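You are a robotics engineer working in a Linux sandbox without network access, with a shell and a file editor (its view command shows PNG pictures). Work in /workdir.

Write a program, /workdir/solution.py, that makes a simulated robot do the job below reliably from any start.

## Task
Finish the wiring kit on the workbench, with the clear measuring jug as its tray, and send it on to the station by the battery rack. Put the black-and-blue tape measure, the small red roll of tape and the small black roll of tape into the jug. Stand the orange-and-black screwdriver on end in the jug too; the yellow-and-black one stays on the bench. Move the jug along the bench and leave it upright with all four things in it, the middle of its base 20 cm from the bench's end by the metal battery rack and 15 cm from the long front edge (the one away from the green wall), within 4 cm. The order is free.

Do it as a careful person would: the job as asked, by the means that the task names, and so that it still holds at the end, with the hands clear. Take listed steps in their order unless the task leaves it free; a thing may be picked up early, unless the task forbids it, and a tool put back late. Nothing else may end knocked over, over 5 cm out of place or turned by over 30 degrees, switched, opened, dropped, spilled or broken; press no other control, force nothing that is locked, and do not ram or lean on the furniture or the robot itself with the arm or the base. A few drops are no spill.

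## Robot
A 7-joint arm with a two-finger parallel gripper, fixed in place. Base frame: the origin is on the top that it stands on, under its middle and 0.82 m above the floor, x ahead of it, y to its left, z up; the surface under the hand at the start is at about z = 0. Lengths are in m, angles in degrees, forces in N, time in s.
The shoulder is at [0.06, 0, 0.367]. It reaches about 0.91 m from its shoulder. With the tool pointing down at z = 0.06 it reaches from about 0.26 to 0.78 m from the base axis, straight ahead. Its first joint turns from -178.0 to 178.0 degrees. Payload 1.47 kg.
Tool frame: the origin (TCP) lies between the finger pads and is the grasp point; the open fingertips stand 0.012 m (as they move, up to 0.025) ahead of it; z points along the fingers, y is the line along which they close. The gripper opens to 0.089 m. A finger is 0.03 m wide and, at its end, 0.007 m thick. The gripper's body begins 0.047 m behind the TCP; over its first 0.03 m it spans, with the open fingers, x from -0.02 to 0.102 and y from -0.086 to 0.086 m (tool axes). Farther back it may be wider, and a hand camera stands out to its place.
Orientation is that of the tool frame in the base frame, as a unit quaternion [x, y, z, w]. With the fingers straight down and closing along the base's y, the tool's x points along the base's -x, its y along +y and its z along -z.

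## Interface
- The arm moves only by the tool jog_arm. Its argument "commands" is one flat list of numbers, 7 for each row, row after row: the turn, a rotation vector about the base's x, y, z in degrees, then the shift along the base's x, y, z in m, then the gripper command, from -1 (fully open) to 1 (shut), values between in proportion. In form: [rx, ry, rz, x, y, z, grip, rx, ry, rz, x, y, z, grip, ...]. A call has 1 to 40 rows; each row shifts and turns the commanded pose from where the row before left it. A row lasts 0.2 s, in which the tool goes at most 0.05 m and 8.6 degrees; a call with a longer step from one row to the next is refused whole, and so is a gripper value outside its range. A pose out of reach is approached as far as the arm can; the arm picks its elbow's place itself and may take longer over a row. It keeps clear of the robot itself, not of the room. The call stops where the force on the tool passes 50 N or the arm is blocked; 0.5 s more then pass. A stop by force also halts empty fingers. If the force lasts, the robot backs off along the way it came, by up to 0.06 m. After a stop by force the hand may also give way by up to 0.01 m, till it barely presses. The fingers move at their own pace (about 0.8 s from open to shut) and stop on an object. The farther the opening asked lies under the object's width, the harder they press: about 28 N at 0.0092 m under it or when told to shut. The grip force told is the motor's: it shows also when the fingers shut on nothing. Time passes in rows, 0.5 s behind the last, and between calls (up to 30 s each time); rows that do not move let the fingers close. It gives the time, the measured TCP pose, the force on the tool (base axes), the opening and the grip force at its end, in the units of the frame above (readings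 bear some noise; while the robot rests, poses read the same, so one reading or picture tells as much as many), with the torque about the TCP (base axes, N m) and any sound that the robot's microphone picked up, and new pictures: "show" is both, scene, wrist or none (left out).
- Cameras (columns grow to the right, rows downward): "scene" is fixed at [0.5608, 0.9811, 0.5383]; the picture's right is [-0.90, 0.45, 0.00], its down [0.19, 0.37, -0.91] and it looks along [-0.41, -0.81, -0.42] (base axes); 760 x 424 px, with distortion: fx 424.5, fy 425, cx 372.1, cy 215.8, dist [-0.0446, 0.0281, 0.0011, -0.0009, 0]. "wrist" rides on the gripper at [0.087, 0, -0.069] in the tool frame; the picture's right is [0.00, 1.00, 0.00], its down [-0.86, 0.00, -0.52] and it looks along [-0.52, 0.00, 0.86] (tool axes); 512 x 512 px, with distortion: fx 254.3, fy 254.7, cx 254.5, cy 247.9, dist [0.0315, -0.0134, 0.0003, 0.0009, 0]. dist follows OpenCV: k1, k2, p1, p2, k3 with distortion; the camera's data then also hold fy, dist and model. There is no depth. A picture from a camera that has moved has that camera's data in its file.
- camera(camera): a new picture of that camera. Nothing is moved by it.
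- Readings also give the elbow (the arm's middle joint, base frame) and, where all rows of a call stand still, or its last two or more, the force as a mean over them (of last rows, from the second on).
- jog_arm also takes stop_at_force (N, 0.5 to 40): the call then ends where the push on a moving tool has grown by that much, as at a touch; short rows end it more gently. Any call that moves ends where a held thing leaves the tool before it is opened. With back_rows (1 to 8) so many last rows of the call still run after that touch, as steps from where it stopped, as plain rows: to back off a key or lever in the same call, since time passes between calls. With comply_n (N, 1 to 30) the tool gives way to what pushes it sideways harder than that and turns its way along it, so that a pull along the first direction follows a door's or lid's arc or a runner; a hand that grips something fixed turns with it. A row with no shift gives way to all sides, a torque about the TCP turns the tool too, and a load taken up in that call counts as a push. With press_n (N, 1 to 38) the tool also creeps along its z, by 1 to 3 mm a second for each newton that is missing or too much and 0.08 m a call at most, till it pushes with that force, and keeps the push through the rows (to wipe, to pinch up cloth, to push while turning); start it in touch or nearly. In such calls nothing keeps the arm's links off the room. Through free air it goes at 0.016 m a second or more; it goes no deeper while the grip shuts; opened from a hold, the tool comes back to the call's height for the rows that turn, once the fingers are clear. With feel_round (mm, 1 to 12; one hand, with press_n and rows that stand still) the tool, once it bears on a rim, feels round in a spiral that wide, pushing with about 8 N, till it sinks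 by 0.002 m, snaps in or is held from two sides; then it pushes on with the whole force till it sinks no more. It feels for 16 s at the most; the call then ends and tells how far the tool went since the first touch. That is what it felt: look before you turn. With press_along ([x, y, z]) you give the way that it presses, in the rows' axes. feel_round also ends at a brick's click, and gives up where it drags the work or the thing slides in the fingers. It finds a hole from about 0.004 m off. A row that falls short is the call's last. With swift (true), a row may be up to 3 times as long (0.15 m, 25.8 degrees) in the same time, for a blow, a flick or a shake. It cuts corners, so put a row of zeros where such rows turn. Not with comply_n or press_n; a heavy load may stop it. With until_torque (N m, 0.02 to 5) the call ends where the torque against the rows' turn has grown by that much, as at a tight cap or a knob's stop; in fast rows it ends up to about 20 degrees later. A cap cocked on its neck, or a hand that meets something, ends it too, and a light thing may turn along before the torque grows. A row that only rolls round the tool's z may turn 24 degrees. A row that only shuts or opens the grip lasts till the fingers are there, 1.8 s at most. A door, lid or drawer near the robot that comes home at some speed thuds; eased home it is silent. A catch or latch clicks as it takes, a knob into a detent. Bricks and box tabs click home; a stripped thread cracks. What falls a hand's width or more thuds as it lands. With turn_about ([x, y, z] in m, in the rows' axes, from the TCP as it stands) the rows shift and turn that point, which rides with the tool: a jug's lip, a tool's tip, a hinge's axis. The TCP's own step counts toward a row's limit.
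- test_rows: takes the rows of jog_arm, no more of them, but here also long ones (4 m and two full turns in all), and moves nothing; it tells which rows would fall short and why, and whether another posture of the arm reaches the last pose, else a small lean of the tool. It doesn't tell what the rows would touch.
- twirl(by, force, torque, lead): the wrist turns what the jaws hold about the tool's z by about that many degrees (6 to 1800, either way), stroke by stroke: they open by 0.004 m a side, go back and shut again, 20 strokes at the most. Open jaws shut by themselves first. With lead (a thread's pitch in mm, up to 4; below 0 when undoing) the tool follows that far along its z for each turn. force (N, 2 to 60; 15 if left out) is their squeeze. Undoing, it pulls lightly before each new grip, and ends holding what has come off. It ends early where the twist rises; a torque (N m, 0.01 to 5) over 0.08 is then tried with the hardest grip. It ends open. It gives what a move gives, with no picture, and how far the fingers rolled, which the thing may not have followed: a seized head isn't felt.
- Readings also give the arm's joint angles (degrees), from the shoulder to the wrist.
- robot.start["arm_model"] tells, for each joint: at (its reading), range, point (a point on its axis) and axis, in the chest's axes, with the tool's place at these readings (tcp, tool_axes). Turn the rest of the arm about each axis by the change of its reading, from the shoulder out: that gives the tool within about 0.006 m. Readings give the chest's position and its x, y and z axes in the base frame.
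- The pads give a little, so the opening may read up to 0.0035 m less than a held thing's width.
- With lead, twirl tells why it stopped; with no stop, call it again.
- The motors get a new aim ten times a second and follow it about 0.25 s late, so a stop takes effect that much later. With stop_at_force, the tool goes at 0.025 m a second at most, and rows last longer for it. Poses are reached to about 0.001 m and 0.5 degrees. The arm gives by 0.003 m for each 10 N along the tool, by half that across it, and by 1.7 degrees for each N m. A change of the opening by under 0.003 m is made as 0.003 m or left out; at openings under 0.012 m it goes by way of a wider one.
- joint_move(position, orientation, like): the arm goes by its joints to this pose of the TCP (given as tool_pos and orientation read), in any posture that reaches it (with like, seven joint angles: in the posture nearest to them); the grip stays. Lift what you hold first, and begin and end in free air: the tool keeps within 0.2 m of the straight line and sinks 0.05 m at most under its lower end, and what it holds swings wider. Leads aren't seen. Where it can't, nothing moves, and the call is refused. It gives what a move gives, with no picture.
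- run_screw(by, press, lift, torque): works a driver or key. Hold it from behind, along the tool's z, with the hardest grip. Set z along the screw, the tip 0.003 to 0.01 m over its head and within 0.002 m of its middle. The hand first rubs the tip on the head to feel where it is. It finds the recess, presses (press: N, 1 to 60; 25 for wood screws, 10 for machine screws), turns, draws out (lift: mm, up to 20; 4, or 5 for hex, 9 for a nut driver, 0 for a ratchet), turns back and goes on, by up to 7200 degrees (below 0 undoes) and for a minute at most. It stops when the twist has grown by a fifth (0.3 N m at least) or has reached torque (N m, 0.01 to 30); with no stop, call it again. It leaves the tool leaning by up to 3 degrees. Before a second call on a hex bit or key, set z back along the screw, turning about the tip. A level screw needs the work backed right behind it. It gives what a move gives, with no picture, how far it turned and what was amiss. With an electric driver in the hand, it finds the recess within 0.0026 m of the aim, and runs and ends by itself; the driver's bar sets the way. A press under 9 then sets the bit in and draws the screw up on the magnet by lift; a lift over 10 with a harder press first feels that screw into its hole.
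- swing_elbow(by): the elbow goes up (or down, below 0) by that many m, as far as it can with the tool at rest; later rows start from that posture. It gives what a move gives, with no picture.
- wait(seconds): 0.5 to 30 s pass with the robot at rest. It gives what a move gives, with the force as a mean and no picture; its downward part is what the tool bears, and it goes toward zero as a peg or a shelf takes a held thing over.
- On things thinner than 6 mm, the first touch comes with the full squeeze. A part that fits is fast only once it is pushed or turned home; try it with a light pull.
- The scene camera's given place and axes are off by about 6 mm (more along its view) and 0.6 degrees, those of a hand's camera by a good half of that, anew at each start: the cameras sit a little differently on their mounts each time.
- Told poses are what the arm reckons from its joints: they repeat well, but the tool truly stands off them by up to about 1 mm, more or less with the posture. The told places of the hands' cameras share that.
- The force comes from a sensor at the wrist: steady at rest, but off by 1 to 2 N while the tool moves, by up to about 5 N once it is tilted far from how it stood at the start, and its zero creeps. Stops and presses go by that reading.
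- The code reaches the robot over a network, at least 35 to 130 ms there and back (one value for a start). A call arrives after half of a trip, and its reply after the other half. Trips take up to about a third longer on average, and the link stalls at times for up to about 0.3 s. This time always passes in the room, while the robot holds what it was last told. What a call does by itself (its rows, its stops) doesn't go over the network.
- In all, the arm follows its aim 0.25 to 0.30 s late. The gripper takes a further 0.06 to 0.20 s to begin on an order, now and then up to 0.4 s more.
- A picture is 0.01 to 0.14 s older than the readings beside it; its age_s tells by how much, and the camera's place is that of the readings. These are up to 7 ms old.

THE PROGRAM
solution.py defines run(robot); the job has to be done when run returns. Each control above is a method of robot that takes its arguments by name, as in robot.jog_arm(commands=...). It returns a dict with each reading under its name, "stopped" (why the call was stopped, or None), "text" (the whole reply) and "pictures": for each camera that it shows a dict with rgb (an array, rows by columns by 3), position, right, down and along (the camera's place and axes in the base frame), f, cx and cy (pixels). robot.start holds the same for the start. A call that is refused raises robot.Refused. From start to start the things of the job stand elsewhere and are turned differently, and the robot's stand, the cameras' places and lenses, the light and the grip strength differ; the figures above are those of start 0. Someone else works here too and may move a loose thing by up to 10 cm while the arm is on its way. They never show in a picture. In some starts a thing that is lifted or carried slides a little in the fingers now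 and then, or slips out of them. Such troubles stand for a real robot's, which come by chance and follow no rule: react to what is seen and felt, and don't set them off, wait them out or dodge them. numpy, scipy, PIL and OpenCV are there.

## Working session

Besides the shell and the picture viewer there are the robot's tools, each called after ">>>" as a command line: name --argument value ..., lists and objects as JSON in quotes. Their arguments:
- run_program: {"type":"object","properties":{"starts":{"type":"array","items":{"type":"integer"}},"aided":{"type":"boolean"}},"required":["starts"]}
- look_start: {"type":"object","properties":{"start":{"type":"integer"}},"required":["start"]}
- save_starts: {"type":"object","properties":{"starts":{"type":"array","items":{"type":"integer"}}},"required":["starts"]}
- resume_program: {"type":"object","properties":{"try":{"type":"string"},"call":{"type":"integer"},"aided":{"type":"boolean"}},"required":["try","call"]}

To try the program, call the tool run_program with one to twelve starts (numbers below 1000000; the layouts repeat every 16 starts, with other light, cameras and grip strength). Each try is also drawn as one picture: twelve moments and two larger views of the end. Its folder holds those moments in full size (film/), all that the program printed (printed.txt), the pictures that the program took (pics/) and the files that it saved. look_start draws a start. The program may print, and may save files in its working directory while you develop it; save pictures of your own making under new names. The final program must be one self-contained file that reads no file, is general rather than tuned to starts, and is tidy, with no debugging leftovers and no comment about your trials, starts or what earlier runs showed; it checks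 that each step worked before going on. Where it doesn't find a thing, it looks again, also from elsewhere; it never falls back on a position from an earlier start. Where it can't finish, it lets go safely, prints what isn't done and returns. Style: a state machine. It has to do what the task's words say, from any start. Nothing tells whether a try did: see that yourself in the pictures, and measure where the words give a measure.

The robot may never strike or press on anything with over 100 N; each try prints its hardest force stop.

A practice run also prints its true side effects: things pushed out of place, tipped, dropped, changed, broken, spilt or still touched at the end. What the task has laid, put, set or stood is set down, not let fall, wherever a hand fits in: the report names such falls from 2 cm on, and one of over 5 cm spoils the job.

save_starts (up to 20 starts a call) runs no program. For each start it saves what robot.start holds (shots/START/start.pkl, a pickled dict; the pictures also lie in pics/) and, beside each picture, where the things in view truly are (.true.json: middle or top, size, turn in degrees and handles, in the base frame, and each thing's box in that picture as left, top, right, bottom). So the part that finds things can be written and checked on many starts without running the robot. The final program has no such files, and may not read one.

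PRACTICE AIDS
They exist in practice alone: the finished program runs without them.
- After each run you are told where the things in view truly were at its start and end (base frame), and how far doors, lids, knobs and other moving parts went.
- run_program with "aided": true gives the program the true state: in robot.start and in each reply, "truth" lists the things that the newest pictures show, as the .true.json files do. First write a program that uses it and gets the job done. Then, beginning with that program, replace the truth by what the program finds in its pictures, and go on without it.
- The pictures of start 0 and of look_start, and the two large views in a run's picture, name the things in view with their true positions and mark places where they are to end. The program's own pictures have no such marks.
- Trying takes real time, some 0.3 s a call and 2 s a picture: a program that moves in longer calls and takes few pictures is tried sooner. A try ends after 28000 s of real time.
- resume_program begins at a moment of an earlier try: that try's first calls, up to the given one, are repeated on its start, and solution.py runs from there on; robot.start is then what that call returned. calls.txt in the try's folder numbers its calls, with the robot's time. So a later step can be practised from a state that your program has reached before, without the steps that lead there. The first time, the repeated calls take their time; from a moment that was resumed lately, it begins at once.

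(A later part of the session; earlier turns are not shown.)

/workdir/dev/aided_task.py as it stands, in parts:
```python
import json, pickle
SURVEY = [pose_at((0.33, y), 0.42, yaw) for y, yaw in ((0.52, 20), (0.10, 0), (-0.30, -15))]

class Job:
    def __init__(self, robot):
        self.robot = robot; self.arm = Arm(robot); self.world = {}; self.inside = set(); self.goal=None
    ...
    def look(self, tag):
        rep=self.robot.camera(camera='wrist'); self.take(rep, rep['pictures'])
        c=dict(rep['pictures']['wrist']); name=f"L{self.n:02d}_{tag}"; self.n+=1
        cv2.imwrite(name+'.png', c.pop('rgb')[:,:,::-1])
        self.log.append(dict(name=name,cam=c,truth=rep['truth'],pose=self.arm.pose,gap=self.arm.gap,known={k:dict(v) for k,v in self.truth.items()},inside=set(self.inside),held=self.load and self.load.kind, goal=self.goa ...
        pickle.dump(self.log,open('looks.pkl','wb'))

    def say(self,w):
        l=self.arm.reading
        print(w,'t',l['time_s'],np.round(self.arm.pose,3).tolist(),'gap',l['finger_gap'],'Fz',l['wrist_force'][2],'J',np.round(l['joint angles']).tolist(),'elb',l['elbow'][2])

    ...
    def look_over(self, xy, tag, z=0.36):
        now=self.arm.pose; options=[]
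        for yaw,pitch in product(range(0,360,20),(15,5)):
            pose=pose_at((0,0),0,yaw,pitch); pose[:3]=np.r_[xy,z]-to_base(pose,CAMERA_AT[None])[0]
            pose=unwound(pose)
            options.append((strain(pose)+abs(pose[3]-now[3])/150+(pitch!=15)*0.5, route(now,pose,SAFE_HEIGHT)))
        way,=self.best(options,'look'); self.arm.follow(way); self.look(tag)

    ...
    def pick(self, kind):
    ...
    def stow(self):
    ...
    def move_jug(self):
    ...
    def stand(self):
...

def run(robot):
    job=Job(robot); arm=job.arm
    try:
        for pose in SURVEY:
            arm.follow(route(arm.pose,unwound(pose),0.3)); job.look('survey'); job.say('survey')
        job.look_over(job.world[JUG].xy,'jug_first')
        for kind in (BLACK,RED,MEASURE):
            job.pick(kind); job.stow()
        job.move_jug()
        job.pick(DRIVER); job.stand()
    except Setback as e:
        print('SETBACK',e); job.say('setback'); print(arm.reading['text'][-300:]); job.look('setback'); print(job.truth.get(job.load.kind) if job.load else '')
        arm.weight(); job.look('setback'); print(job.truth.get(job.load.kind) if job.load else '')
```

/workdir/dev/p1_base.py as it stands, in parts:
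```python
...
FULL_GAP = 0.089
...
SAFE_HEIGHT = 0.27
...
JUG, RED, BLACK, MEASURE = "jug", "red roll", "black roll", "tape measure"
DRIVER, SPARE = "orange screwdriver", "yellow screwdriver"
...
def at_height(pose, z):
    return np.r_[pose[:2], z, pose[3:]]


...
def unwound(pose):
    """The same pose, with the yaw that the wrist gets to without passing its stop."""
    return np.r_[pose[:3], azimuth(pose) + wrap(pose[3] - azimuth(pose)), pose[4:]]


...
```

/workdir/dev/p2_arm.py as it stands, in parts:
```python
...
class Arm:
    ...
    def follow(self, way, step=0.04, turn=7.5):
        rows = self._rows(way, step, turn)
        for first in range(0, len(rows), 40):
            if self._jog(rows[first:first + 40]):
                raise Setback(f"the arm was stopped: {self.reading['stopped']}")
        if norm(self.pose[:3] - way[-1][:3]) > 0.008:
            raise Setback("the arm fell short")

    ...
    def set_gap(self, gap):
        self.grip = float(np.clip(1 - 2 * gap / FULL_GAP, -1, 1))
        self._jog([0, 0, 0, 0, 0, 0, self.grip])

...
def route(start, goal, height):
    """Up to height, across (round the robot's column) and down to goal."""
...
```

>>> run_program --starts '[8]' --aided true

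```text
start 8: the program ran to its end; ended at 74 s after 61 calls; force stops 0; side effects: none; picture: runs/005_start8/film.png
truly, at the start (base frame, m): tape measure middle [0.226, 0.552, 0.033], turned 0.0 degrees; measuring jug middle [0.35, 0.068, 0.073], turned 91.0 degrees; insulating tape middle [0.202, 0.387, 0.01], turned -125.0 degrees; insulating tape middle [0.294, 0.237, 0.01], turned 114.0 degrees; cross screwdriver middle [0.292, -0.299, 0.015], turned -177.0 degrees; workbench top [0.0, -0.18, 0.0], turned 90.0 degrees; black inverter clamp middle [0.11, 0.379, 0.007], turned 90.0 degrees; wing nut of the black inverter clamp middle [0.127, 0.35, 0.008], turned to 0.0 degrees (shut 0.0, open 180.0); black inverter lead middle [-0.042, 0.561, 0.006]; wing nut of the right red link clamp middle [0.118, 0.291, 0.008], turned to -0.0 degrees (shut 0.0, open 180.0); wing nut of the right black link clamp middle [0.048, 0.291, 0.008], turned to -0.0 degrees (shut 0.0, open 180.0); spanner middle [0.094, 0.685, 0.004], turned 155.0 degrees; right red link clamp middle [0.135, 0.261, 0.007], turned -90.0 degrees; right black link clamp middle [0.065, 0.261, 0.007], turned -90.0 degrees; red post cover middle [-0.204, 0.249, 0.188], turned 0.0 degrees
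truly, at the end (base frame, m): tape measure middle [0.225, 0.562, 0.033], turned -2.0 degrees; measuring jug middle [0.35, 0.068, 0.073], turned 91.0 degrees; insulating tape middle [0.35, 0.053, 0.033], turned -127.0 degrees; insulating tape middle [0.351, 0.054, 0.014], turned 118.0 degrees; cross screwdriver middle [0.292, -0.299, 0.015], turned -177.0 degrees; workbench top [0.0, -0.18, 0.0], turned 90.0 degrees; spanner middle [0.094, 0.685, 0.004], turned 155.0 degrees; black inverter clamp middle [0.11, 0.379, 0.007], turned 90.0 degrees; wing nut of the black inverter clamp middle [0.127, 0.35, 0.008], turned to 0.0 degrees (shut 0.0, open 180.0); black inverter lead middle [-0.042, 0.561, 0.006]; wing nut of the right red link clamp middle [0.118, 0.291, 0.008], turned to -0.0 degrees (shut 0.0, open 180.0); right bench drawer middle [0.209, 0.387, -0.119], slid to 0.0 (shut 0.0, open 0.36); right red link clamp middle [0.135, 0.261, 0.007], turned -90.0 degrees; wing nut of the right black link clamp middle [0.048, 0.291, 0.008], turned to -0.0 degrees (shut 0.0, open 180.0); right black link clamp middle [0.065, 0.261, 0.007], turned -90.0 degrees; work light plug middle [-0.128, 0.69, 0.011], turned 90.0 degrees
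truly, parts that move: wing nut of the black inverter clamp turns from 0 (shut) to 180 (open) degrees: 0 at the start, 0 to 0 on the way, 0 at the end; wing nut of the right red link clamp turns from 0 (shut) to 180 (open) degrees: -0 at the start, -0 to -0 on the way, -0 at the end; wing nut of the right black link clamp turns from 0 (shut) to 180 (open) degrees: -0 at the start, -0 to -0 on the way, -0 at the end; right bench drawer slides from 0 (shut) to 360 (open) mm: 0 at the start, 0 to 0 on the way, 0 at the end; middle bench drawer slides from 0 (shut) to 360 (open) mm: 0 at the start, 0 to 0 on the way, 0 at the end; wing nut of the left red link clamp turns from 0 (shut) to 180 (open) degrees: 0 at the start, 0 to 0 on the way, 0 at the end
13] 0 [0.0, 0.019] 0.0611
stow option 0 of 72 cost 13.01
  inhand over black roll [0.    0.001 0.014] 0 [0.205, 0.224] 0.0611
in 0.001 t 33.1 [0.351, 0.055, 0.129, -15.06, 0.03, -0.227] gap 0.0611 Fz -0.2 J [55.0, -9.0, -49.0, 164.0, -18.0, 23.0, 38.0] elb 0.6619
look option 0 of 36 cost 0.32
  now {'name': 'insulating tape', 'centre': [0.351, 0.054, 0.014], 'size': [0.062, 0.062, 0.019], 'yaw': 118.0, 'tilt': 0, 'foot_top_z': [0.004, 0.023]}
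pick red roll option 0 of 168 cost 0.23
down 0.001 t 47.2 [0.202, 0.386, 0.023, 0.115, -0.114, 0.229] gap 0.0888 Fz 0.0 J [72.0, 31.0, -1.0, 138.0, 4.0, 11.0, 67.0] elb 0.5919
gripped t 48.7 [0.201, 0.386, 0.023, 0.115, -0.114, 0.229] gap 0.0615 Fz 0.6 J [72.0, 31.0, -1.0, 138.0, 4.0, 11.0, 67.0] elb 0.5922
  inhand start red roll [0.001 0.    0.013] 0 [0.0, 0.019] 0.0615
stow option 0 of 72 cost 12.95
  inhand over red roll [ 0.001 -0.     0.013] 0 [0.205, 0.224] 0.0615
in 0.001 t 57.0 [0.349, 0.053, 0.129, 0.115, -0.0, -0.115] gap 0.0615 Fz -0.6 J [50.0, -9.0, -43.0, 164.0, -16.0, 23.0, 22.0] elb 0.6622
look option 0 of 36 cost 0.42
  now {'name': 'insulating tape', 'centre': [0.35, 0.053, 0.033], 'size': [0.062, 0.062, 0.019], 'yaw': -127.0, 'tilt': 0, 'foot_top_z': [0.023, 0.042]}
pick tape measure option 0 of 14 cost 0.23
down 0.001 t 69.8 [0.227, 0.552, 0.065, -0.458, -0.001, 0.229] gap 0.0655 Fz -0.3 J [66.0, 43.0, 8.0, 102.0, -10.0, 36.0, 80.0] elb 0.545
gripped t 71.2 [0.227, 0.552, 0.065, -0.344, -0.001, 0.229] gap 0.0319 Fz -0.3 J [66.0, 43.0, 8.0, 102.0, -10.0, 36.0, 80.0] elb 0.545
  inhand start tape measure [-0.001 -0.     0.032] 1 [0.0, 0.067] 0.0319
stow option 0 of 72 cost 11.72
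SETBACK the arm was stopped: stopped in row 4: the held thing left the tool; the commanded pose is now the measured one
setback t 73.0 [0.226, 0.551, 0.19, -0.458, -0.116, 0.229] gap 0.0195 Fz 0.2 J [64.0, 29.0, 10.0, 101.0, -6.0, 50.0, 78.0] elb 0.5979
, 49.8, 77.8]
elbow: [0.1338, 0.1729, 0.5979]
joints allow a turn about the tool's z of: [120.0, -280.0]
chest position: [0.0001, -0.0001, 0.367]
chest axes: [[1.0, 0.0, 0.0], [0.0, 1.0, 0.0], [0.0, 0.0, 1.0]]
stopped in row 4: the held thing left the tool; the commanded pose is now the measured one
{'name': 'tape measure', 'centre': [0.225, 0.562, 0.033], 'size': [0.072, 0.032, 0.067], 'yaw': -2.0, 'tilt': 1, 'foot_top_z': [0.0, 0.067]}
{'name': 'tape measure', 'centre': [0.225, 0.562, 0.033], 'size': [0.072, 0.032, 0.067], 'yaw': -2.0, 'tilt': 1, 'foot_top_z': [0.0, 0.067]}
```

```bash
cd /workdir; python3 - <<'EOF'
s=open('dev/aided_task.py').read()
s=s.replace("import json, pickle\n","import json, pickle\ndef print(*a):\n    open('log.txt','a').write(' '.join(map(str,a))+'\\n')\n")
i=s.index("def run(robot):")
s=s[:i]+'''def run(robot):
    job=Job(robot); arm=job.arm
    for pose in SURVEY:
        arm.follow(route(arm.pose,unwound(pose),0.3)); job.look('survey'); job.say('survey')
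    job.look_over(job.world[JUG].xy,'jug_first')
    for kind in (BLACK,RED,MEASURE,JUG,DRIVER):
        for attempt in range(3):
            try:
                if kind==JUG: job.move_jug()
                else:
                    job.pick(kind); job.stand() if kind==DRIVER else job.stow()
                break
            except Setback as e:
                print('SETBACK',kind,e); job.say('setback')
                if job.load and 'left the tool' not in str(e): return
                job.load=None; arm.set_gap(FULL_GAP); here=arm.pose
                arm.follow([at_height(here,SAFE_HEIGHT)]); job.look_over(here[:2],'dropped',0.45); print('  dropped',job.truth[kind])
                if kind not in job.world: return
'''
open('dev/aided_task.py','w').write(s)
EOF
cat dev/p1_base.py dev/p2_arm.py dev/aided_task.py > solution.py; python3 -c "import solution"
```

```text
(no output)
```

>>> run_program --starts '[0,1,2,6,8,14]' --aided true

```text
start 0: the program ran to its end; ended at 165 s after 130 calls; force stops 0; side effects: none; picture: runs/006_start0/film.png
truly, at the start (base frame, m): tape measure middle [0.232, 0.523, 0.033], turned 99.0 degrees; measuring jug middle [0.28, 0.095, 0.073], turned 67.0 degrees; insulating tape middle [0.383, 0.363, 0.01], turned -119.0 degrees; insulating tape middle [0.371, 0.484, 0.01], turned 168.0 degrees; cross screwdriver middle [0.3, -0.299, 0.015], turned -89.0 degrees
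truly, at the end (base frame, m): tape measure middle [0.277, 0.621, 0.075], turned 90.0 degrees; measuring jug middle [0.282, 0.634, 0.073], turned 69.0 degrees; insulating tape middle [0.277, 0.622, 0.032], turned -110.0 degrees; insulating tape middle [0.28, 0.62, 0.013], turned 167.0 degrees; cross screwdriver middle [0.3, -0.299, 0.015], turned -89.0 degrees; right red link clamp middle [0.135, 0.311, 0.007], turned -90.0 degrees; wing nut of the black inverter clamp middle [0.127, 0.4, 0.008], turned to 0.0 degrees (shut 0.0, open 180.0); wing nut of the right red link clamp middle [0.118, 0.341, 0.008], turned to -0.0 degrees (shut 0.0, open 180.0); black inverter clamp middle [0.11, 0.429, 0.007], turned 90.0 degrees; right black link clamp middle [0.065, 0.311, 0.007], turned -90.0 degrees; wing nut of the right black link clamp middle [0.048, 0.341, 0.008], turned to -0.0 degrees (shut 0.0, open 180.0)
truly, parts that move: wing nut of the right red link clamp turns from 0 (shut) to 180 (open) degrees: -0 at the start, -0 to -0 on the way, -0 at the end; wing nut of the right black link clamp turns from 0 (shut) to 180 (open) degrees: -0 at the start, -0 to -0 on the way, -0 at the end; wing nut of the black inverter clamp turns from 0 (shut) to 180 (open) degrees: 0 at the start, 0 to 0 on the way, 0 at the end; right bench drawer slides from 0 (shut) to 360 (open) mm: 0 at the start, 0 to 0 on the way, 0 at the end; middle bench drawer slides from 0 (shut) to 360 (open) mm: 0 at the start, 0 to 0 on the way, 0 at the end; wing nut of the left red link clamp turns from 0 (shut) to 180 (open) degrees: 0 at the start, 0 to 0 on the way, 0 at the end; wing nut of the left black link clamp turns from 0 (shut) to 180 (open) degrees: 0 at the start, 0 to 0 on the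 way, 0 at the end

start 1: the program ran to its end; ended at 166 s after 107 calls; force stops 0; side effects: none; picture: runs/006_start1/film.png
truly, at the start (base frame, m): tape measure middle [0.183, 0.501, 0.033], turned -169.0 degrees; measuring jug middle [0.269, 0.07, 0.073], turned -16.0 degrees; insulating tape middle [0.263, 0.321, 0.01], turned 4.0 degrees; insulating tape middle [0.27, 0.591, 0.01], turned -146.0 degrees; cross screwdriver middle [0.245, -0.314, 0.015], turned 1.0 degrees; workbench top [0.0, -0.13, 0.0], turned 90.0 degrees
truly, at the end (base frame, m): tape measure middle [0.266, 0.626, 0.075], turned -66.0 degrees; measuring jug middle [0.266, 0.643, 0.073], turned 83.0 degrees; insulating tape middle [0.264, 0.63, 0.032], turned 105.0 degrees; insulating tape middle [0.267, 0.626, 0.013], turned -29.0 degrees; cross screwdriver middle [0.24, 0.643, 0.1], turned -103.0 degrees; workbench top [0.0, -0.13, 0.0], turned 90.0 degrees; black inverter clamp middle [0.11, 0.429, 0.007], turned 90.0 degrees; wing nut of the black inverter clamp middle [0.127, 0.4, 0.008], turned to 0.0 degrees (shut 0.0, open 180.0); spanner middle [0.094, 0.735, 0.004], turned 155.0 degrees; wing nut of the right red link clamp middle [0.118, 0.341, 0.008], turned to -0.0 degrees (shut 0.0, open 180.0); right red link clamp middle [0.135, 0.311, 0.007], turned -90.0 degrees; black inverter lead middle [-0.042, 0.611, 0.006]
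truly, parts that move: wing nut of the right red link clamp turns from 0 (shut) to 180 (open) degrees: -0 at the start, -0 to -0 on the way, -0 at the end; wing nut of the black inverter clamp turns from 0 (shut) to 180 (open) degrees: 0 at the start, 0 to 0 on the way, 0 at the end; wing nut of the right black link clamp turns from 0 (shut) to 180 (open) degrees: -0 at the start, -0 to -0 on the way, -0 at the end; right bench drawer slides from 0 (shut) to 360 (open) mm: 0 at the start, 0 to 0 on the way, 0 at the end; wing nut of the left red link clamp turns from 0 (shut) to 180 (open) degrees: 0 at the start, 0 to 0 on the way, 0 at the end; middle bench drawer slides from 0 (shut) to 360 (open) mm: 0 at the start, 0 to 0 on the way, 0 at the end; multimeter dial turns from -50 (shut) to 50 (open) degrees: 0 at the start, 0 to 0 on the way, 0 at the end; wing nut of the left black link clamp turns from 0 (shut) to 180 (open) degrees: 0 at the start, 0 to 0 on the way, 0 at the end

start 2: the program ran to its end; ended at 150 s after 114 calls; force stops 0; side effects: screwdriver is still touched; picture: runs/006_start2/film.png
truly, at the start (base frame, m): tape measure middle [0.275, 0.245, 0.033], turned -76.0 degrees; measuring jug middle [0.317, 0.074, 0.073], turned 92.0 degrees; insulating tape middle [0.37, 0.399, 0.01], turned 139.0 degrees; insulating tape middle [0.277, 0.511, 0.01], turned 91.0 degrees; cross screwdriver middle [0.206, -0.2, 0.015], turned 90.0 degrees; flat screwdriver middle [0.306, -0.2, 0.015], turned 90.0 degrees
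truly, at the end (base frame, m): tape measure middle [0.269, 0.616, 0.075], turned -77.0 degrees; measuring jug middle [0.283, 0.633, 0.073], turned 95.0 degrees; insulating tape middle [0.27, 0.618, 0.032], turned 140.0 degrees; insulating tape middle [0.271, 0.618, 0.013], turned 104.0 degrees; cross screwdriver middle [0.275, 0.335, 0.084], turned -98.0 degrees; wing nut of the black inverter clamp middle [0.127, 0.4, 0.008], turned to 0.0 degrees (shut 0.0, open 180.0); black inverter clamp middle [0.11, 0.429, 0.007], turned 90.0 degrees; right red link clamp middle [0.135, 0.311, 0.007], turned -90.0 degrees; wing nut of the right red link clamp middle [0.118, 0.341, 0.008], turned to -0.0 degrees (shut 0.0, open 180.0); right bench drawer middle [0.209, 0.437, -0.119], slid to 0.0 (shut 0.0, open 0.36); right black link clamp middle [0.065, 0.311, 0.007], turned -90.0 degrees; wing nut of the right black link clamp middle [0.048, 0.341, 0.008], turned to -0.0 degrees (shut 0.0, open 180.0); red meter probe middle [-0.029, 0.239, 0.008], turned 144.0 degrees; red link cable middle [0.127, 0.06, 0.006]; black inverter lead middle [-0.042, 0.611, 0.006]; spanner middle [0.094, 0.735, 0.004], turned 155.0 degrees
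truly, parts that move: wing nut of the right red link clamp turns from 0 (shut) to 180 (open) degrees: -0 at the start, -0 to -0 on the way, -0 at the end; wing nut of the right black link clamp turns from 0 (shut) to 180 (open) degrees: -0 at the start, -0 to -0 on the way, -0 at the end; wing nut of the black inverter clamp turns from 0 (shut) to 180 (open) degrees: 0 at the start, 0 to 0 on the way, 0 at the end; wing nut of the left red link clamp turns from 0 (shut) to 180 (open) degrees: 0 at the start, 0 to 0 on the way, 0 at the end; right bench drawer slides from 0 (shut) to 360 (open) mm: 0 at the start, 0 to 0 on the way, 0 at the end; middle bench drawer slides from 0 (shut) to 360 (open) mm: 0 at the start, 0 to 0 on the way, 0 at the end; wing nut of the left black link clamp turns from 0 (shut) to 180 (open) degrees: 0 at the start, 0 to 0 on the way, 0 at the end; multimeter dial turns from -50 (shut) to 50 (open) degrees: 0 at the start, 0 to 0 on the way, 0 at the end

start 6: the program ran to its end; ended at 145 s after 117 calls; force stops 0; side effects: none; picture: runs/006_start6/film.png
truly, at the start (base frame, m): tape measure middle [0.309, 0.399, 0.033], turned -65.0 degrees; measuring jug middle [0.24, 0.102, 0.073], turned 18.0 degrees; insulating tape middle [0.286, 0.259, 0.01], turned 165.0 degrees; insulating tape middle [0.176, 0.619, 0.01], turned 78.0 degrees; cross screwdriver middle [0.201, -0.136, 0.015], turned -98.0 degrees; workbench top [-0.05, -0.13, 0.0], turned 90.0 degrees; black inverter clamp middle [0.06, 0.429, 0.007], turned 90.0 degrees; wing nut of the black inverter clamp middle [0.077, 0.399, 0.008], turned to 0.0 degrees (shut 0.0, open 180.0); wing nut of the right black link clamp middle [-0.002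, 0.341, 0.008], turned to -0.0 degrees (shut 0.0, open 180.0); wing nut of the right red link clamp middle [0.068, 0.341, 0.008], turned to -0.0 degrees (shut 0.0, open 180.0); right black link clamp middle [0.015, 0.311, 0.007], turned -90.0 degrees; right red link clamp middle [0.085, 0.311, 0.007], turned -90.0 degrees
truly, at the end (base frame, m): tape measure middle [0.229, 0.616, 0.075], turned 162.0 degrees; measuring jug middle [0.245, 0.623, 0.073], turned -20.0 degrees; insulating tape middle [0.232, 0.614, 0.032], turned 120.0 degrees; insulating tape middle [0.23, 0.612, 0.013], turned 22.0 degrees; cross screwdriver middle [0.201, -0.136, 0.015], turned -98.0 degrees; workbench top [-0.05, -0.13, 0.0], turned 90.0 degrees; wing nut of the black inverter clamp middle [0.077, 0.399, 0.008], turned to 0.0 degrees (shut 0.0, open 180.0)
truly, parts that move: wing nut of the black inverter clamp turns from 0 (shut) to 180 (open) degrees: 0 at the start, 0 to 0 on the way, 0 at the end; wing nut of the right black link clamp turns from 0 (shut) to 180 (open) degrees: -0 at the start, -0 to -0 on the way, -0 at the end; wing nut of the right red link clamp turns from 0 (shut) to 180 (open) degrees: -0 at the start, -0 to -0 on the way, -0 at the end; right bench drawer slides from 0 (shut) to 360 (open) mm: 0 at the start, 0 to 0 on the way, 0 at the end; wing nut of the left red link clamp turns from 0 (shut) to 180 (open) degrees: 0 at the start, 0 to 0 on the way, 0 at the end; middle bench drawer slides from 0 (shut) to 360 (open) mm: 0 at the start, 0 to 0 on the way, 0 at the end; wing nut of the left black link clamp turns from 0 (shut) to 180 (open) degrees: 0 at the start, 0 to 0 on the way, 0 at the end

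start 8: the program ran to its end; ended at 122 s after 101 calls; force stops 0; side effects: none; picture: runs/006_start8/film.png
truly, at the start (base frame, m): tape measure middle [0.226, 0.552, 0.033], turned 0.0 degrees; measuring jug middle [0.35, 0.068, 0.073], turned 91.0 degrees; insulating tape middle [0.202, 0.387, 0.01], turned -125.0 degrees; insulating tape middle [0.294, 0.237, 0.01], turned 114.0 degrees; cross screwdriver middle [0.292, -0.299, 0.015], turned -177.0 degrees; workbench top [0.0, -0.18, 0.0], turned 90.0 degrees; black inverter clamp middle [0.11, 0.379, 0.007], turned 90.0 degrees; wing nut of the black inverter clamp middle [0.127, 0.35, 0.008], turned to 0.0 degrees (shut 0.0, open 180.0); black inverter lead middle [-0.042, 0.561, 0.006]; wing nut of the right red link clamp middle [0.118, 0.291, 0.008], turned to -0.0 degrees (shut 0.0, open 180.0); wing nut of the right black link clamp middle [0.048, 0.291, 0.008], turned to -0.0 degrees (shut 0.0, open 180.0); spanner middle [0.094, 0.685, 0.004], turned 155.0 degrees; right red link clamp middle [0.135, 0.261, 0.007], turned -90.0 degrees; right black link clamp middle [0.065, 0.261, 0.007], turned -90.0 degrees; red post cover middle [-0.204, 0.249, 0.188], turned 0.0 degrees
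truly, at the end (base frame, m): tape measure middle [0.274, 0.579, 0.075], turned -5.0 degrees; measuring jug middle [0.275, 0.591, 0.073], turned 89.0 degrees; insulating tape middle [0.276, 0.581, 0.032], turned -121.0 degrees; insulating tape middle [0.275, 0.576, 0.013], turned 109.0 degrees; cross screwdriver middle [0.292, -0.299, 0.015], turned -177.0 degrees; workbench top [0.0, -0.18, 0.0], turned 90.0 degrees; black inverter lead middle [-0.042, 0.561, 0.006]; spanner middle [0.094, 0.685, 0.004], turned 155.0 degrees; work light plug middle [-0.128, 0.69, 0.011], turned 90.0 degrees; red inverter clamp middle [-0.151, 0.46, 0.007], turned 0.0 degrees; light cord middle [-0.14, 0.747, 0.004]; black inverter clamp middle [0.11, 0.379, 0.007], turned 90.0 degrees; wing nut of the red inverter clamp middle [-0.181, 0.443, 0.008], turned to 0.0 degrees (shut 0.0, open 180.0); portable inverter switch middle [-0.265, 0.502, 0.038], turned to -12.0 degrees (shut -12.0, open 12.0); red post cover middle [-0.204, 0.249, 0.188], turned 0.0 degrees; red inverter lead middle [-0.116, 0.363, 0.007]
truly, parts that move: wing nut of the black inverter clamp turns from 0 (shut) to 180 (open) degrees: 0 at the start, 0 to 0 on the way, 0 at the end; wing nut of the right red link clamp turns from 0 (shut) to 180 (open) degrees: -0 at the start, -0 to -0 on the way, -0 at the end; wing nut of the right black link clamp turns from 0 (shut) to 180 (open) degrees: -0 at the start, -0 to -0 on the way, -0 at the end; wing nut of the left red link clamp turns from 0 (shut) to 180 (open) degrees: 0 at the start, 0 to 0 on the way, 0 at the end; right bench drawer slides from 0 (shut) to 360 (open) mm: 0 at the start, 0 to 0 on the way, 0 at the end; middle bench drawer slides from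 0 (shut) to 360 (open) mm: 0 at the start, 0 to 0 on the way, 0 at the end; wing nut of the red inverter clamp turns from 0 (shut) to 180 (open) degrees: 0 at the start, 0 to 0 on the way, 0 at the end; portable inverter switch turns from -12 (shut) to 12 (open) degrees: -12 at the start, -12 to -12 on the way, -12 at the end

start 14: the program ran to its end; ended at 180 s after 130 calls; force stops 0; side effects: none; picture: runs/006_start14/film.png
truly, at the start (base frame, m): tape measure middle [0.293, 0.452, 0.033], turned -49.0 degrees; measuring jug middle [0.33, 0.087, 0.073], turned -83.0 degrees; insulating tape middle [0.199, 0.165, 0.01], turned 163.0 degrees; insulating tape middle [0.273, 0.297, 0.01], turned -175.0 degrees; cross screwdriver middle [0.3, -0.434, 0.015], turned 79.0 degrees
truly, at the end (base frame, m): tape measure middle [0.277, 0.574, 0.056], turned -56.0 degrees; measuring jug middle [0.284, 0.563, 0.073], turned -78.0 degrees; insulating tape middle [0.281, 0.578, 0.014], turned 172.0 degrees; insulating tape middle [0.297, 0.22, 0.01], turned -153.0 degrees; cross screwdriver middle [0.3, 0.56, 0.095], turned 71.0 degrees; black inverter clamp middle [0.11, 0.379, 0.007], turned 90.0 degrees; wing nut of the black inverter clamp middle [0.127, 0.35, 0.008], turned to 0.0 degrees (shut 0.0, open 180.0); spanner middle [0.094, 0.685, 0.004], turned 155.0 degrees; wing nut of the right red link clamp middle [0.118, 0.291, 0.008], turned to -0.0 degrees (shut 0.0, open 180.0); right red link clamp middle [0.135, 0.261, 0.007], turned -90.0 degrees; black inverter lead middle [-0.042, 0.561, 0.006]; wing nut of the right black link clamp middle [0.048, 0.291, 0.008], turned to -0.0 degrees (shut 0.0, open 180.0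); right black link clamp middle [0.065, 0.261, 0.007], turned -90.0 degrees
truly, parts that move: wing nut of the right red link clamp turns from 0 (shut) to 180 (open) degrees: -0 at the start, -0 to -0 on the way, -0 at the end; wing nut of the black inverter clamp turns from 0 (shut) to 180 (open) degrees: 0 at the start, 0 to 0 on the way, 0 at the end; wing nut of the right black link clamp turns from 0 (shut) to 180 (open) degrees: -0 at the start, -0 to -0 on the way, -0 at the end; right bench drawer slides from 0 (shut) to 360 (open) mm: 0 at the start, 0 to 0 on the way, 0 at the end; gauge button of battery zero four two one slides from 0 (shut) to 2 (open) mm: -0 at the start, -0 to -0 on the way, -0 at the end; middle bench drawer slides from 0 (shut) to 360 (open) mm: 0 at the start, 0 to 0 on the way, 0 at the end; wing nut of the left red link clamp turns from 0 (shut) to 180 (open) degrees: 0 at the start, 0 to 0 on the way, 0 at the end; multimeter dial turns from -50 (shut) to 50 (open) degrees: 0 at the start, 0 to 0 on the way, 0 at the end
```

```bash
cd /workdir/runs; ls; for d in $(ls | tail -6); do echo == $d; grep -hE "SETBACK|MOVED|dropped|weight" $d/log.txt | cut -c1-220; tail -2 $d/log.txt | cut -c1-250; done
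```

```text
002_start4
003_start8
004_start8
005_start8
006_start0
006_start1
006_start14
006_start2
006_start6
006_start8
== 006_start0
MOVED black roll [0.371, 0.484, 0.01] [0.289, 0.519, 0.01] 168.0 165.0 t 25.2 tool [0.371 0.483 0.023]
SETBACK black roll missed
  dropped {'name': 'insulating tape', 'centre': [0.289, 0.519, 0.01], 'size': [0.062, 0.062, 0.019], 'yaw': 165.0, 'tilt': 0, 'foot_top_z': [0.0, 0.019]}
SETBACK black roll the arm was stopped: stopped in row 13: the held thing left the tool; the commanded pose is now the measured one
  dropped {'name': 'insulating tape', 'centre': [0.219, 0.392, 0.01], 'size': [0.062, 0.062, 0.019], 'yaw': 163.0, 'tilt': 0, 'foot_top_z': [0.0, 0.019]}
weight 5.3
SETBACK orange screwdriver no way to pick orange screwdriver
  dropped {'name': 'cross screwdriver', 'centre': [0.3, -0.299, 0.015], 'size': [0.204, 0.034, 0.031], 'yaw': -89.0, 'tilt': 0, 'foot_top_z': [0.0, 0.031], 'handles': [[0.3, -0.242, 0.015]]}
SETBACK orange screwdriver no way to pick orange screwdriver
  dropped {'name': 'cross screwdriver', 'centre': [0.3, -0.299, 0.015], 'size': [0.204, 0.034, 0.031], 'yaw': -89.0, 'tilt': 0, 'foot_top_z': [0.0, 0.031], 'handles': [[0.3, -0.242, 0.015]]}
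SETBACK orange screwdriver no way to pick orange screwdriver
  dropped {'name': 'cross screwdriver', 'centre': [0.3, -0.299, 0.015], 'size': [0.204, 0.034, 0.031], 'yaw': -89.0, 'tilt': 0, 'foot_top_z': [0.0, 0.031], 'handles': [[0.3, -0.242, 0.015]]}
look option 0 of 36 cost 0.04
  dropped {'name': 'cross screwdriver', 'centre': [0.3, -0.299, 0.015], 'size': [0.204, 0.034, 0.031], 'yaw': -89.0, 'tilt': 0, 'foot_top_z': [0.0, 0.031], 'handles': [[0.3, -0.242, 0.015]]}
== 006_start1
weight 5.1000000000000005
  now {'name': 'cross screwdriver', 'centre': [0.24, 0.643, 0.1], 'size': [0.204, 0.034, 0.031], 'yaw': -103.0, 'tilt': 71, 'foot_top_z': [-0.002, 0.202], 'handles': [[0.245, 0.666, 0.151]]} [-0.00576711  0.00860808]
end t 166.3 [0.254, 0.564, 0.331, 80.42, 15.084, 0.041] gap 0.0544 Fz -0.4 J [8.0, 39.0, 78.0, 101.0, -45.0, 60.0, 18.0] elb 0.587
== 006_start14
SETBACK black roll the arm was stopped: stopped in row 11: the held thing left the tool; the commanded pose is now the measured one
  dropped {'name': 'insulating tape', 'centre': [0.297, 0.22, 0.01], 'size': [0.062, 0.062, 0.019], 'yaw': -153.0, 'tilt': 0, 'foot_top_z': [0.0, 0.019]}
SETBACK black roll missed
  dropped {'name': 'insulating tape', 'centre': [0.297, 0.22, 0.01], 'size': [0.062, 0.062, 0.019], 'yaw': -153.0, 'tilt': 0, 'foot_top_z': [0.0, 0.019]}
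SETBACK black roll missed
  dropped {'name': 'insulating tape', 'centre': [0.297, 0.22, 0.01], 'size': [0.062, 0.062, 0.019], 'yaw': -153.0, 'tilt': 0, 'foot_top_z': [0.0, 0.019]}
weight 4.4
MOVED jug [0.281, 0.559, 0.073] [0.284, 0.563, 0.073] -80.0 -78.0 t 171.2 tool [0.306 0.568 0.177]
  now {'name': 'cross screwdriver', 'centre': [0.3, 0.56, 0.095], 'size': [0.204, 0.034, 0.031], 'yaw': 71.0, 'tilt': 112, 'foot_top_z': [-0.006, 0.196], 'handles': [[0.293, 0.54, 0.148]]} [0.01098528 0.00718314]
end t 180.1 [0.245, 0.516, 0.33, 60.016, 16.488, 0.039] gap 0.0552 Fz -0.2 J [54.0, 35.0, 32.0, 71.0, 154.0, -64.0, -153.0] elb 0.581
== 006_start2
SETBACK red roll the arm was stopped: stopped in row 5: the held thing left the tool; the commanded pose is now the measured one
  dropped {'name': 'insulating tape', 'centre': [0.37, 0.405, 0.01], 'size': [0.062, 0.062, 0.019], 'yaw': 123.0, 'tilt': 0, 'foot_top_z': [0.0, 0.019]}
weight -2.2
SETBACK orange screwdriver the arm fell short
SETBACK orange screwdriver the arm fell short
setback t 150.3 [0.286, 0.406, 0.1, 81.866, -9.84, 0.032] gap 0.0332 Fz -0.3 J [175.0, -91.0, -91.0, 114.0, -87.0, 98.0, 28.0] elb 0.3589
== 006_start6
SETBACK black roll the arm was stopped: stopped in row 6: the held thing left the tool; the commanded pose is now the measured one
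  dropped {'name': 'insulating tape', 'centre': [0.176, 0.602, 0.01], 'size': [0.062, 0.062, 0.019], 'yaw': 75.0, 'tilt': 0, 'foot_top_z': [0.0, 0.019]}
weight 5.0
SETBACK orange screwdriver no way to pick orange screwdriver
  dropped {'name': 'cross screwdriver', 'centre': [0.201, -0.136, 0.015], 'size': [0.204, 0.034, 0.031], 'yaw': -98.0, 'tilt': 0, 'foot_top_z': [0.0, 0.031], 'handles': [[0.209, -0.08, 0.015]]}
SETBACK orange screwdriver no way to pick orange screwdriver
  dropped {'name': 'cross screwdriver', 'centre': [0.201, -0.136, 0.015], 'size': [0.204, 0.034, 0.031], 'yaw': -98.0, 'tilt': 0, 'foot_top_z': [0.0, 0.031], 'handles': [[0.209, -0.08, 0.015]]}
SETBACK orange screwdriver no way to pick orange screwdriver
  dropped {'name': 'cross screwdriver', 'centre': [0.201, -0.136, 0.015], 'size': [0.204, 0.034, 0.031], 'yaw': -98.0, 'tilt': 0, 'foot_top_z': [0.0, 0.031], 'handles': [[0.209, -0.08, 0.015]]}
look option 0 of 36 cost 0.17
  dropped {'name': 'cross screwdriver', 'centre': [0.201, -0.136, 0.015], 'size': [0.204, 0.034, 0.031], 'yaw': -98.0, 'tilt': 0, 'foot_top_z': [0.0, 0.031], 'handles': [[0.209, -0.08, 0.015]]}
== 006_start8
weight 5.4
SETBACK orange screwdriver no way to pick orange screwdriver
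  dropped {'name': 'cross screwdriver', 'centre': [0.292, -0.299, 0.015], 'size': [0.204, 0.034, 0.031], 'yaw': -177.0, 'tilt': 0, 'foot_top_z': [0.0, 0.031], 'handles': [[0.349, -0.296, 0.015]]}
SETBACK orange screwdriver no way to pick orange screwdriver
  dropped {'name': 'cross screwdriver', 'centre': [0.292, -0.299, 0.015], 'size': [0.204, 0.034, 0.031], 'yaw': -177.0, 'tilt': 0, 'foot_top_z': [0.0, 0.031], 'handles': [[0.349, -0.296, 0.015]]}
SETBACK orange screwdriver no way to pick orange screwdriver
  dropped {'name': 'cross screwdriver', 'centre': [0.292, -0.299, 0.015], 'size': [0.204, 0.034, 0.031], 'yaw': -177.0, 'tilt': 0, 'foot_top_z': [0.0, 0.031], 'handles': [[0.349, -0.296, 0.015]]}
look option 0 of 36 cost 0.24
  dropped {'name': 'cross screwdriver', 'centre': [0.292, -0.299, 0.015], 'size': [0.204, 0.034, 0.031], 'yaw': -177.0, 'tilt': 0, 'foot_top_z': [0.0, 0.031], 'handles': [[0.349, -0.296, 0.015]]}
```

```bash
cd /workdir/runs; sed -n '/pinch option/,$p' 006_start2/log.txt | cut -c1-200 | head -24; echo; sed -n '/pinch option/,$p' 006_start8/log.txt | cut -c1-200 | head -13; echo;  grep -E "^survey" 006_start8/log.txt 006_start2/log.txt| cut -c1-200; echo; sed -n '/pick orange/,$p' 006_start14/log.txt | cut -c1-200; grep -h inhand 006_start*/log.txt | grep -v start | cut -c1-100
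```

```text
pinch option 0 of 20 cost 0.22
down 0.001 t 111.6 [0.374, 0.061, 0.136, 92.344, -0.238, -3.724] gap 0.0276 Fz 0.3 J [74.0, -12.0, -70.0, 161.0, -32.0, 23.0, -58.0] elb 0.657
pinched t 114.2 [0.372, 0.06, 0.137, 92.425, -0.289, -2.182] gap 0.0088 Fz 3.2 J [75.0, -13.0, -70.0, 160.0, -31.0, 25.0, -59.0] elb 0.6567
carry option 0 of 38 cost 0.56
weight -2.2
lifted t 116.7 [0.375, 0.062, 0.162, 92.346, -0.159, -3.807] gap 0.006 Fz 2.5 J [67.0, -20.0, -62.0, 160.0, -37.0, 31.0, -54.0] elb 0.6501
{'name': 'measuring jug', 'centre': [0.328, 0.075, 0.078], 'size': [0.173, 0.12, 0.145], 'yaw': 94.0, 'tilt': 7, 'foot_top_z': [-0.002, 0.158], 'handles': [[0.321, 0.155, 0.084]]}
{'name': 'measuring jug', 'centre': [0.275, 0.632, 0.077], 'size': [0.173, 0.12, 0.145], 'yaw': 94.0, 'tilt': 7, 'foot_top_z': [-0.003, 0.158], 'handles': [[0.269, 0.713, 0.083]]}
carried t 122.8 [0.324, 0.62, 0.16, 92.099, -0.369, -2.424] gap 0.006 Fz 0.3 J [86.0, 55.0, -30.0, 69.0, 25.0, 62.0, -36.0] elb 0.4979
set 0.022 t 124.2 [0.328, 0.621, 0.157, 92.103, -0.198, -1.941] gap 0.006 Fz 0.4 J [86.0, 56.0, -31.0, 68.0, 27.0, 63.0, -38.0] elb 0.493
look option 0 of 36 cost 0.10
  now {'name': 'measuring jug', 'centre': [0.283, 0.633, 0.073], 'size': [0.173, 0.12, 0.145], 'yaw': 95.0, 'tilt': 0, 'foot_top_z': [0.0, 0.145], 'handles': [[0.277, 0.713, 0.08]]} [ 0.01426376 -0.00
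pick orange screwdriver option 0 of 3 cost 0.50
down 0.001 t 142.7 [0.206, -0.271, 0.029, -89.904, -9.897, 0.171] gap 0.06 Fz -0.4 J [34.0, -65.0, -114.0, 145.0, -82.0, 57.0, 78.0] elb 0.4709
gripped t 144.2 [0.205, -0.271, 0.029, -89.918, -10.059, 0.007] gap 0.0336 Fz -0.4 J [34.0, -65.0, -114.0, 144.0, -82.0, 58.0, 78.0] elb 0.4709
  inhand start orange screwdriver [-0.068 -0.001  0.027] 0 [0.0, 0.031] 0.0336
stand option 1 of 9 cost 1.04
SETBACK orange screwdriver the arm fell short
setback t 150.3 [0.286, 0.406, 0.1, 81.866, -9.84, 0.032] gap 0.0332 Fz -0.3 J [175.0, -91.0, -91.0, 114.0, -87.0, 98.0, 28.0] elb 0.3589

pinch option 0 of 20 cost 0.23
down 0.000 t 94.0 [0.394, 0.091, 0.136, -48.973, -0.012, 3.901] gap 0.0275 Fz 0.5 J [22.0, -1.0, -7.0, 157.0, 5.0, 20.0, 60.0] elb 0.661
pinched t 96.4 [0.393, 0.091, 0.136, -48.925, -0.02, 2.257] gap 0.0092 Fz 1.6 J [22.0, -1.0, -7.0, 156.0, 3.0, 22.0, 62.0] elb 0.661
carry option 0 of 38 cost 0.79
weight 5.4
lifted t 98.9 [0.394, 0.092, 0.161, -48.922, -0.124, 3.594] gap 0.0057 Fz -5.0 J [22.0, -6.0, -7.0, 157.0, 2.0, 26.0, 62.0] elb 0.6641
{'name': 'measuring jug', 'centre': [0.357, 0.076, 0.092], 'size': [0.173, 0.12, 0.145], 'yaw': 89.0, 'tilt': 8, 'foot_top_z': [0.006, 0.178], 'handles': [[0.357, 0.156, 0.107]]}
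{'name': 'measuring jug', 'centre': [0.275, 0.591, 0.092], 'size': [0.173, 0.12, 0.145], 'yaw': 89.0, 'tilt': 7, 'foot_top_z': [0.008, 0.176], 'handles': [[0.275, 0.671, 0.105]]}
carried t 103.8 [0.312, 0.608, 0.161, -49.078, 0.034, 2.41] gap 0.0057 Fz -4.8 J [62.0, 46.0, 8.0, 78.0, -8.0, 54.0, 122.0] elb 0.5331
set 0.011 t 105.7 [0.312, 0.609, 0.145, -49.031, 0.073, 2.048] gap 0.0057 Fz -2.7 J [62.0, 48.0, 8.0, 78.0, -8.0, 53.0, 121.0] elb 0.525
look option 0 of 36 cost 0.43
  now {'name': 'measuring jug', 'centre': [0.275, 0.591, 0.073], 'size': [0.173, 0.12, 0.145], 'yaw': 89.0, 'tilt': 0, 'foot_top_z': [0.0, 0.145], 'handles': [[0.276, 0.672, 0.08]]} [0.00474694 0.0065
SETBACK orange screwdriver no way to pick orange screwdriver

006_start8/log.txt:survey t 5.0 [0.331, 0.518, 0.421, 19.923, -0.093, 0.133] gap 0.0888 Fz -0.4 J [72.0, 23.0, -12.0, 72.0, 5.0, 86.0, 40.0] elb 0.6171
006_start8/log.txt:survey t 8.0 [0.329, 0.101, 0.42, 0.0, 0.115, -0.115] gap 0.0888 Fz 0.4 J [56.0, -43.0, -24.0, 134.0, -16.0, 86.0, 39.0] elb 0.615
006_start8/log.txt:survey t 10.9 [0.331, -0.3, 0.419, -14.818, -0.341, -0.044] gap 0.0888 Fz 0.0 J [44.0, -52.0, -60.0, 113.0, -43.0, 97.0, 6.0] elb 0.568
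006_start2/log.txt:survey t 5.2 [0.33, 0.52, 0.42, 20.149, -0.02, -0.113] gap 0.0888 Fz -0.2 J [77.0, 24.0, -21.0, 72.0, 8.0, 86.0, 38.0] elb 0.6149
006_start2/log.txt:survey t 8.8 [0.33, 0.1, 0.42, -0.115, 0.114, 0.344] gap 0.0888 Fz 0.1 J [63.0, -45.0, -28.0, 134.0, -19.0, 88.0, 43.0] elb 0.6069
006_start2/log.txt:survey t 11.8 [0.33, -0.299, 0.421, -14.947, -0.099, -0.129] gap 0.0888 Fz -0.2 J [48.0, -58.0, -58.0, 112.0, -48.0, 102.0, 10.0] elb 0.544

pick orange screwdriver option 0 of 3 cost 0.64
down 0.001 t 151.6 [0.287, -0.503, 0.029, -101.093, -9.771, -0.134] gap 0.06 Fz 0.3 J [-32.0, 61.0, -44.0, 94.0, 54.0, 59.0, 2.0] elb 0.475
gripped t 152.9 [0.287, -0.503, 0.03, -101.25, -9.858, -0.074] gap 0.0332 Fz 0.4 J [-32.0, 61.0, -44.0, 94.0, 54.0, 59.0, 2.0] elb 0.476
  inhand start orange screwdriver [-0.067  0.     0.027] 1 [0.0, 0.031] 0.0332
stand option 0 of 9 cost 0.82
  inhand carried orange screwdriver [-0.067 -0.     0.025] 5 [0.068, 0.105] 0.0328
  inhand over orange screwdriver [-0.067 -0.001  0.025] 94 [0.172, 0.379] 0.0324
over t 163.3 [0.303, 0.57, 0.345, 69.863, 83.838, -0.862] gap 0.0324 Fz 0.0 J [103.0, 11.0, -37.0, 129.0, 175.0, 42.0, -170.0] elb 0.647
in 0.011 t 171.2 [0.306, 0.568, 0.177, 67.82, 84.604, 2.35] gap 0.0324 Fz 0.2 J [70.0, 34.0, -5.0, 129.0, 175.0, 68.0, -175.0] elb 0.58
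MOVED jug [0.281, 0.559, 0.073] [0.284, 0.563, 0.073] -80.0 -78.0 t 171.2 tool [0.306 0.568 0.177]
  inhand in orange screwdriver [-0.067 -0.001  0.025] 95 [0.005, 0.211] 0.0324
look option 0 of 36 cost 0.08
  now {'name': 'cross screwdriver', 'centre': [0.3, 0.56, 0.095], 'size': [0.204, 0.034, 0.031], 'yaw': 71.0, 'tilt': 112, 'foot_top_z': [-0.006, 0.196], 'handles': [[0.293, 0.54, 0.148]]} [0.01098528
end t 180.1 [0.245, 0.516, 0.33, 60.016, 16.488, 0.039] gap 0.0552 Fz -0.2 J [54.0, 35.0, 32.0, 71.0, 154.0, -64.0, -153.0] elb 0.581
  inhand over black roll [ 0.    -0.     0.014] 0 [0.205, 0.225] 0.0605
  inhand over red roll [0.001 0.    0.014] 0 [0.205, 0.224] 0.0612
  inhand over tape measure [-0.001 -0.     0.031] 0 [0.204, 0.272] 0.032
  inhand over black roll [-0.001 -0.     0.015] 10 [0.198, 0.232] 0.0619
  inhand over red roll [-0.001 -0.     0.015] 0 [0.206, 0.225] 0.0619
  inhand over tape measure [-0.     0.     0.031] 10 [0.2, 0.279] 0.032
  inhand carried orange screwdriver [-0.068  0.001  0.027] 0 [0.069, 0.101] 0.0337
  inhand over orange screwdriver [-0.069  0.001  0.026] 87 [0.173, 0.379] 0.0337
  inhand in orange screwdriver [-0.069  0.001  0.026] 86 [0.003, 0.21] 0.0337
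  inhand over red roll [0.    0.001 0.013] 0 [0.205, 0.224] 0.0604
  inhand over tape measure [-0.    -0.001  0.034] 0 [0.201, 0.269] 0.032
  inhand carried orange screwdriver [-0.067 -0.     0.025] 5 [0.068, 0.105] 0.0328
  inhand over orange screwdriver [-0.067 -0.001  0.025] 94 [0.172, 0.379] 0.0324
  inhand in orange screwdriver [-0.067 -0.001  0.025] 95 [0.005, 0.211] 0.0324
  inhand over black roll [-0.001 -0.     0.015] 0 [0.204, 0.224] 0.062
  inhand over red roll [-0.    -0.     0.015] 0 [0.204, 0.223] 0.0604
  inhand over tape measure [-0.001 -0.     0.031] 0 [0.204, 0.272] 0.032
  inhand over black roll [0.001 0.001 0.02 ] 1 [0.199, 0.219] 0.0617
  inhand over red roll [-0.001  0.     0.019] 0 [0.199, 0.218] 0.062
  inhand over tape measure [ 0.    -0.     0.032] 10 [0.2, 0.279] 0.0319
  inhand over black roll [0.001 0.    0.014] 0 [0.205, 0.224] 0.0611
  inhand over red roll [0.002 0.    0.014] 0 [0.205, 0.225] 0.0615
  inhand over tape measure [ 0.    -0.     0.033] 1 [0.204, 0.272] 0.0319
```

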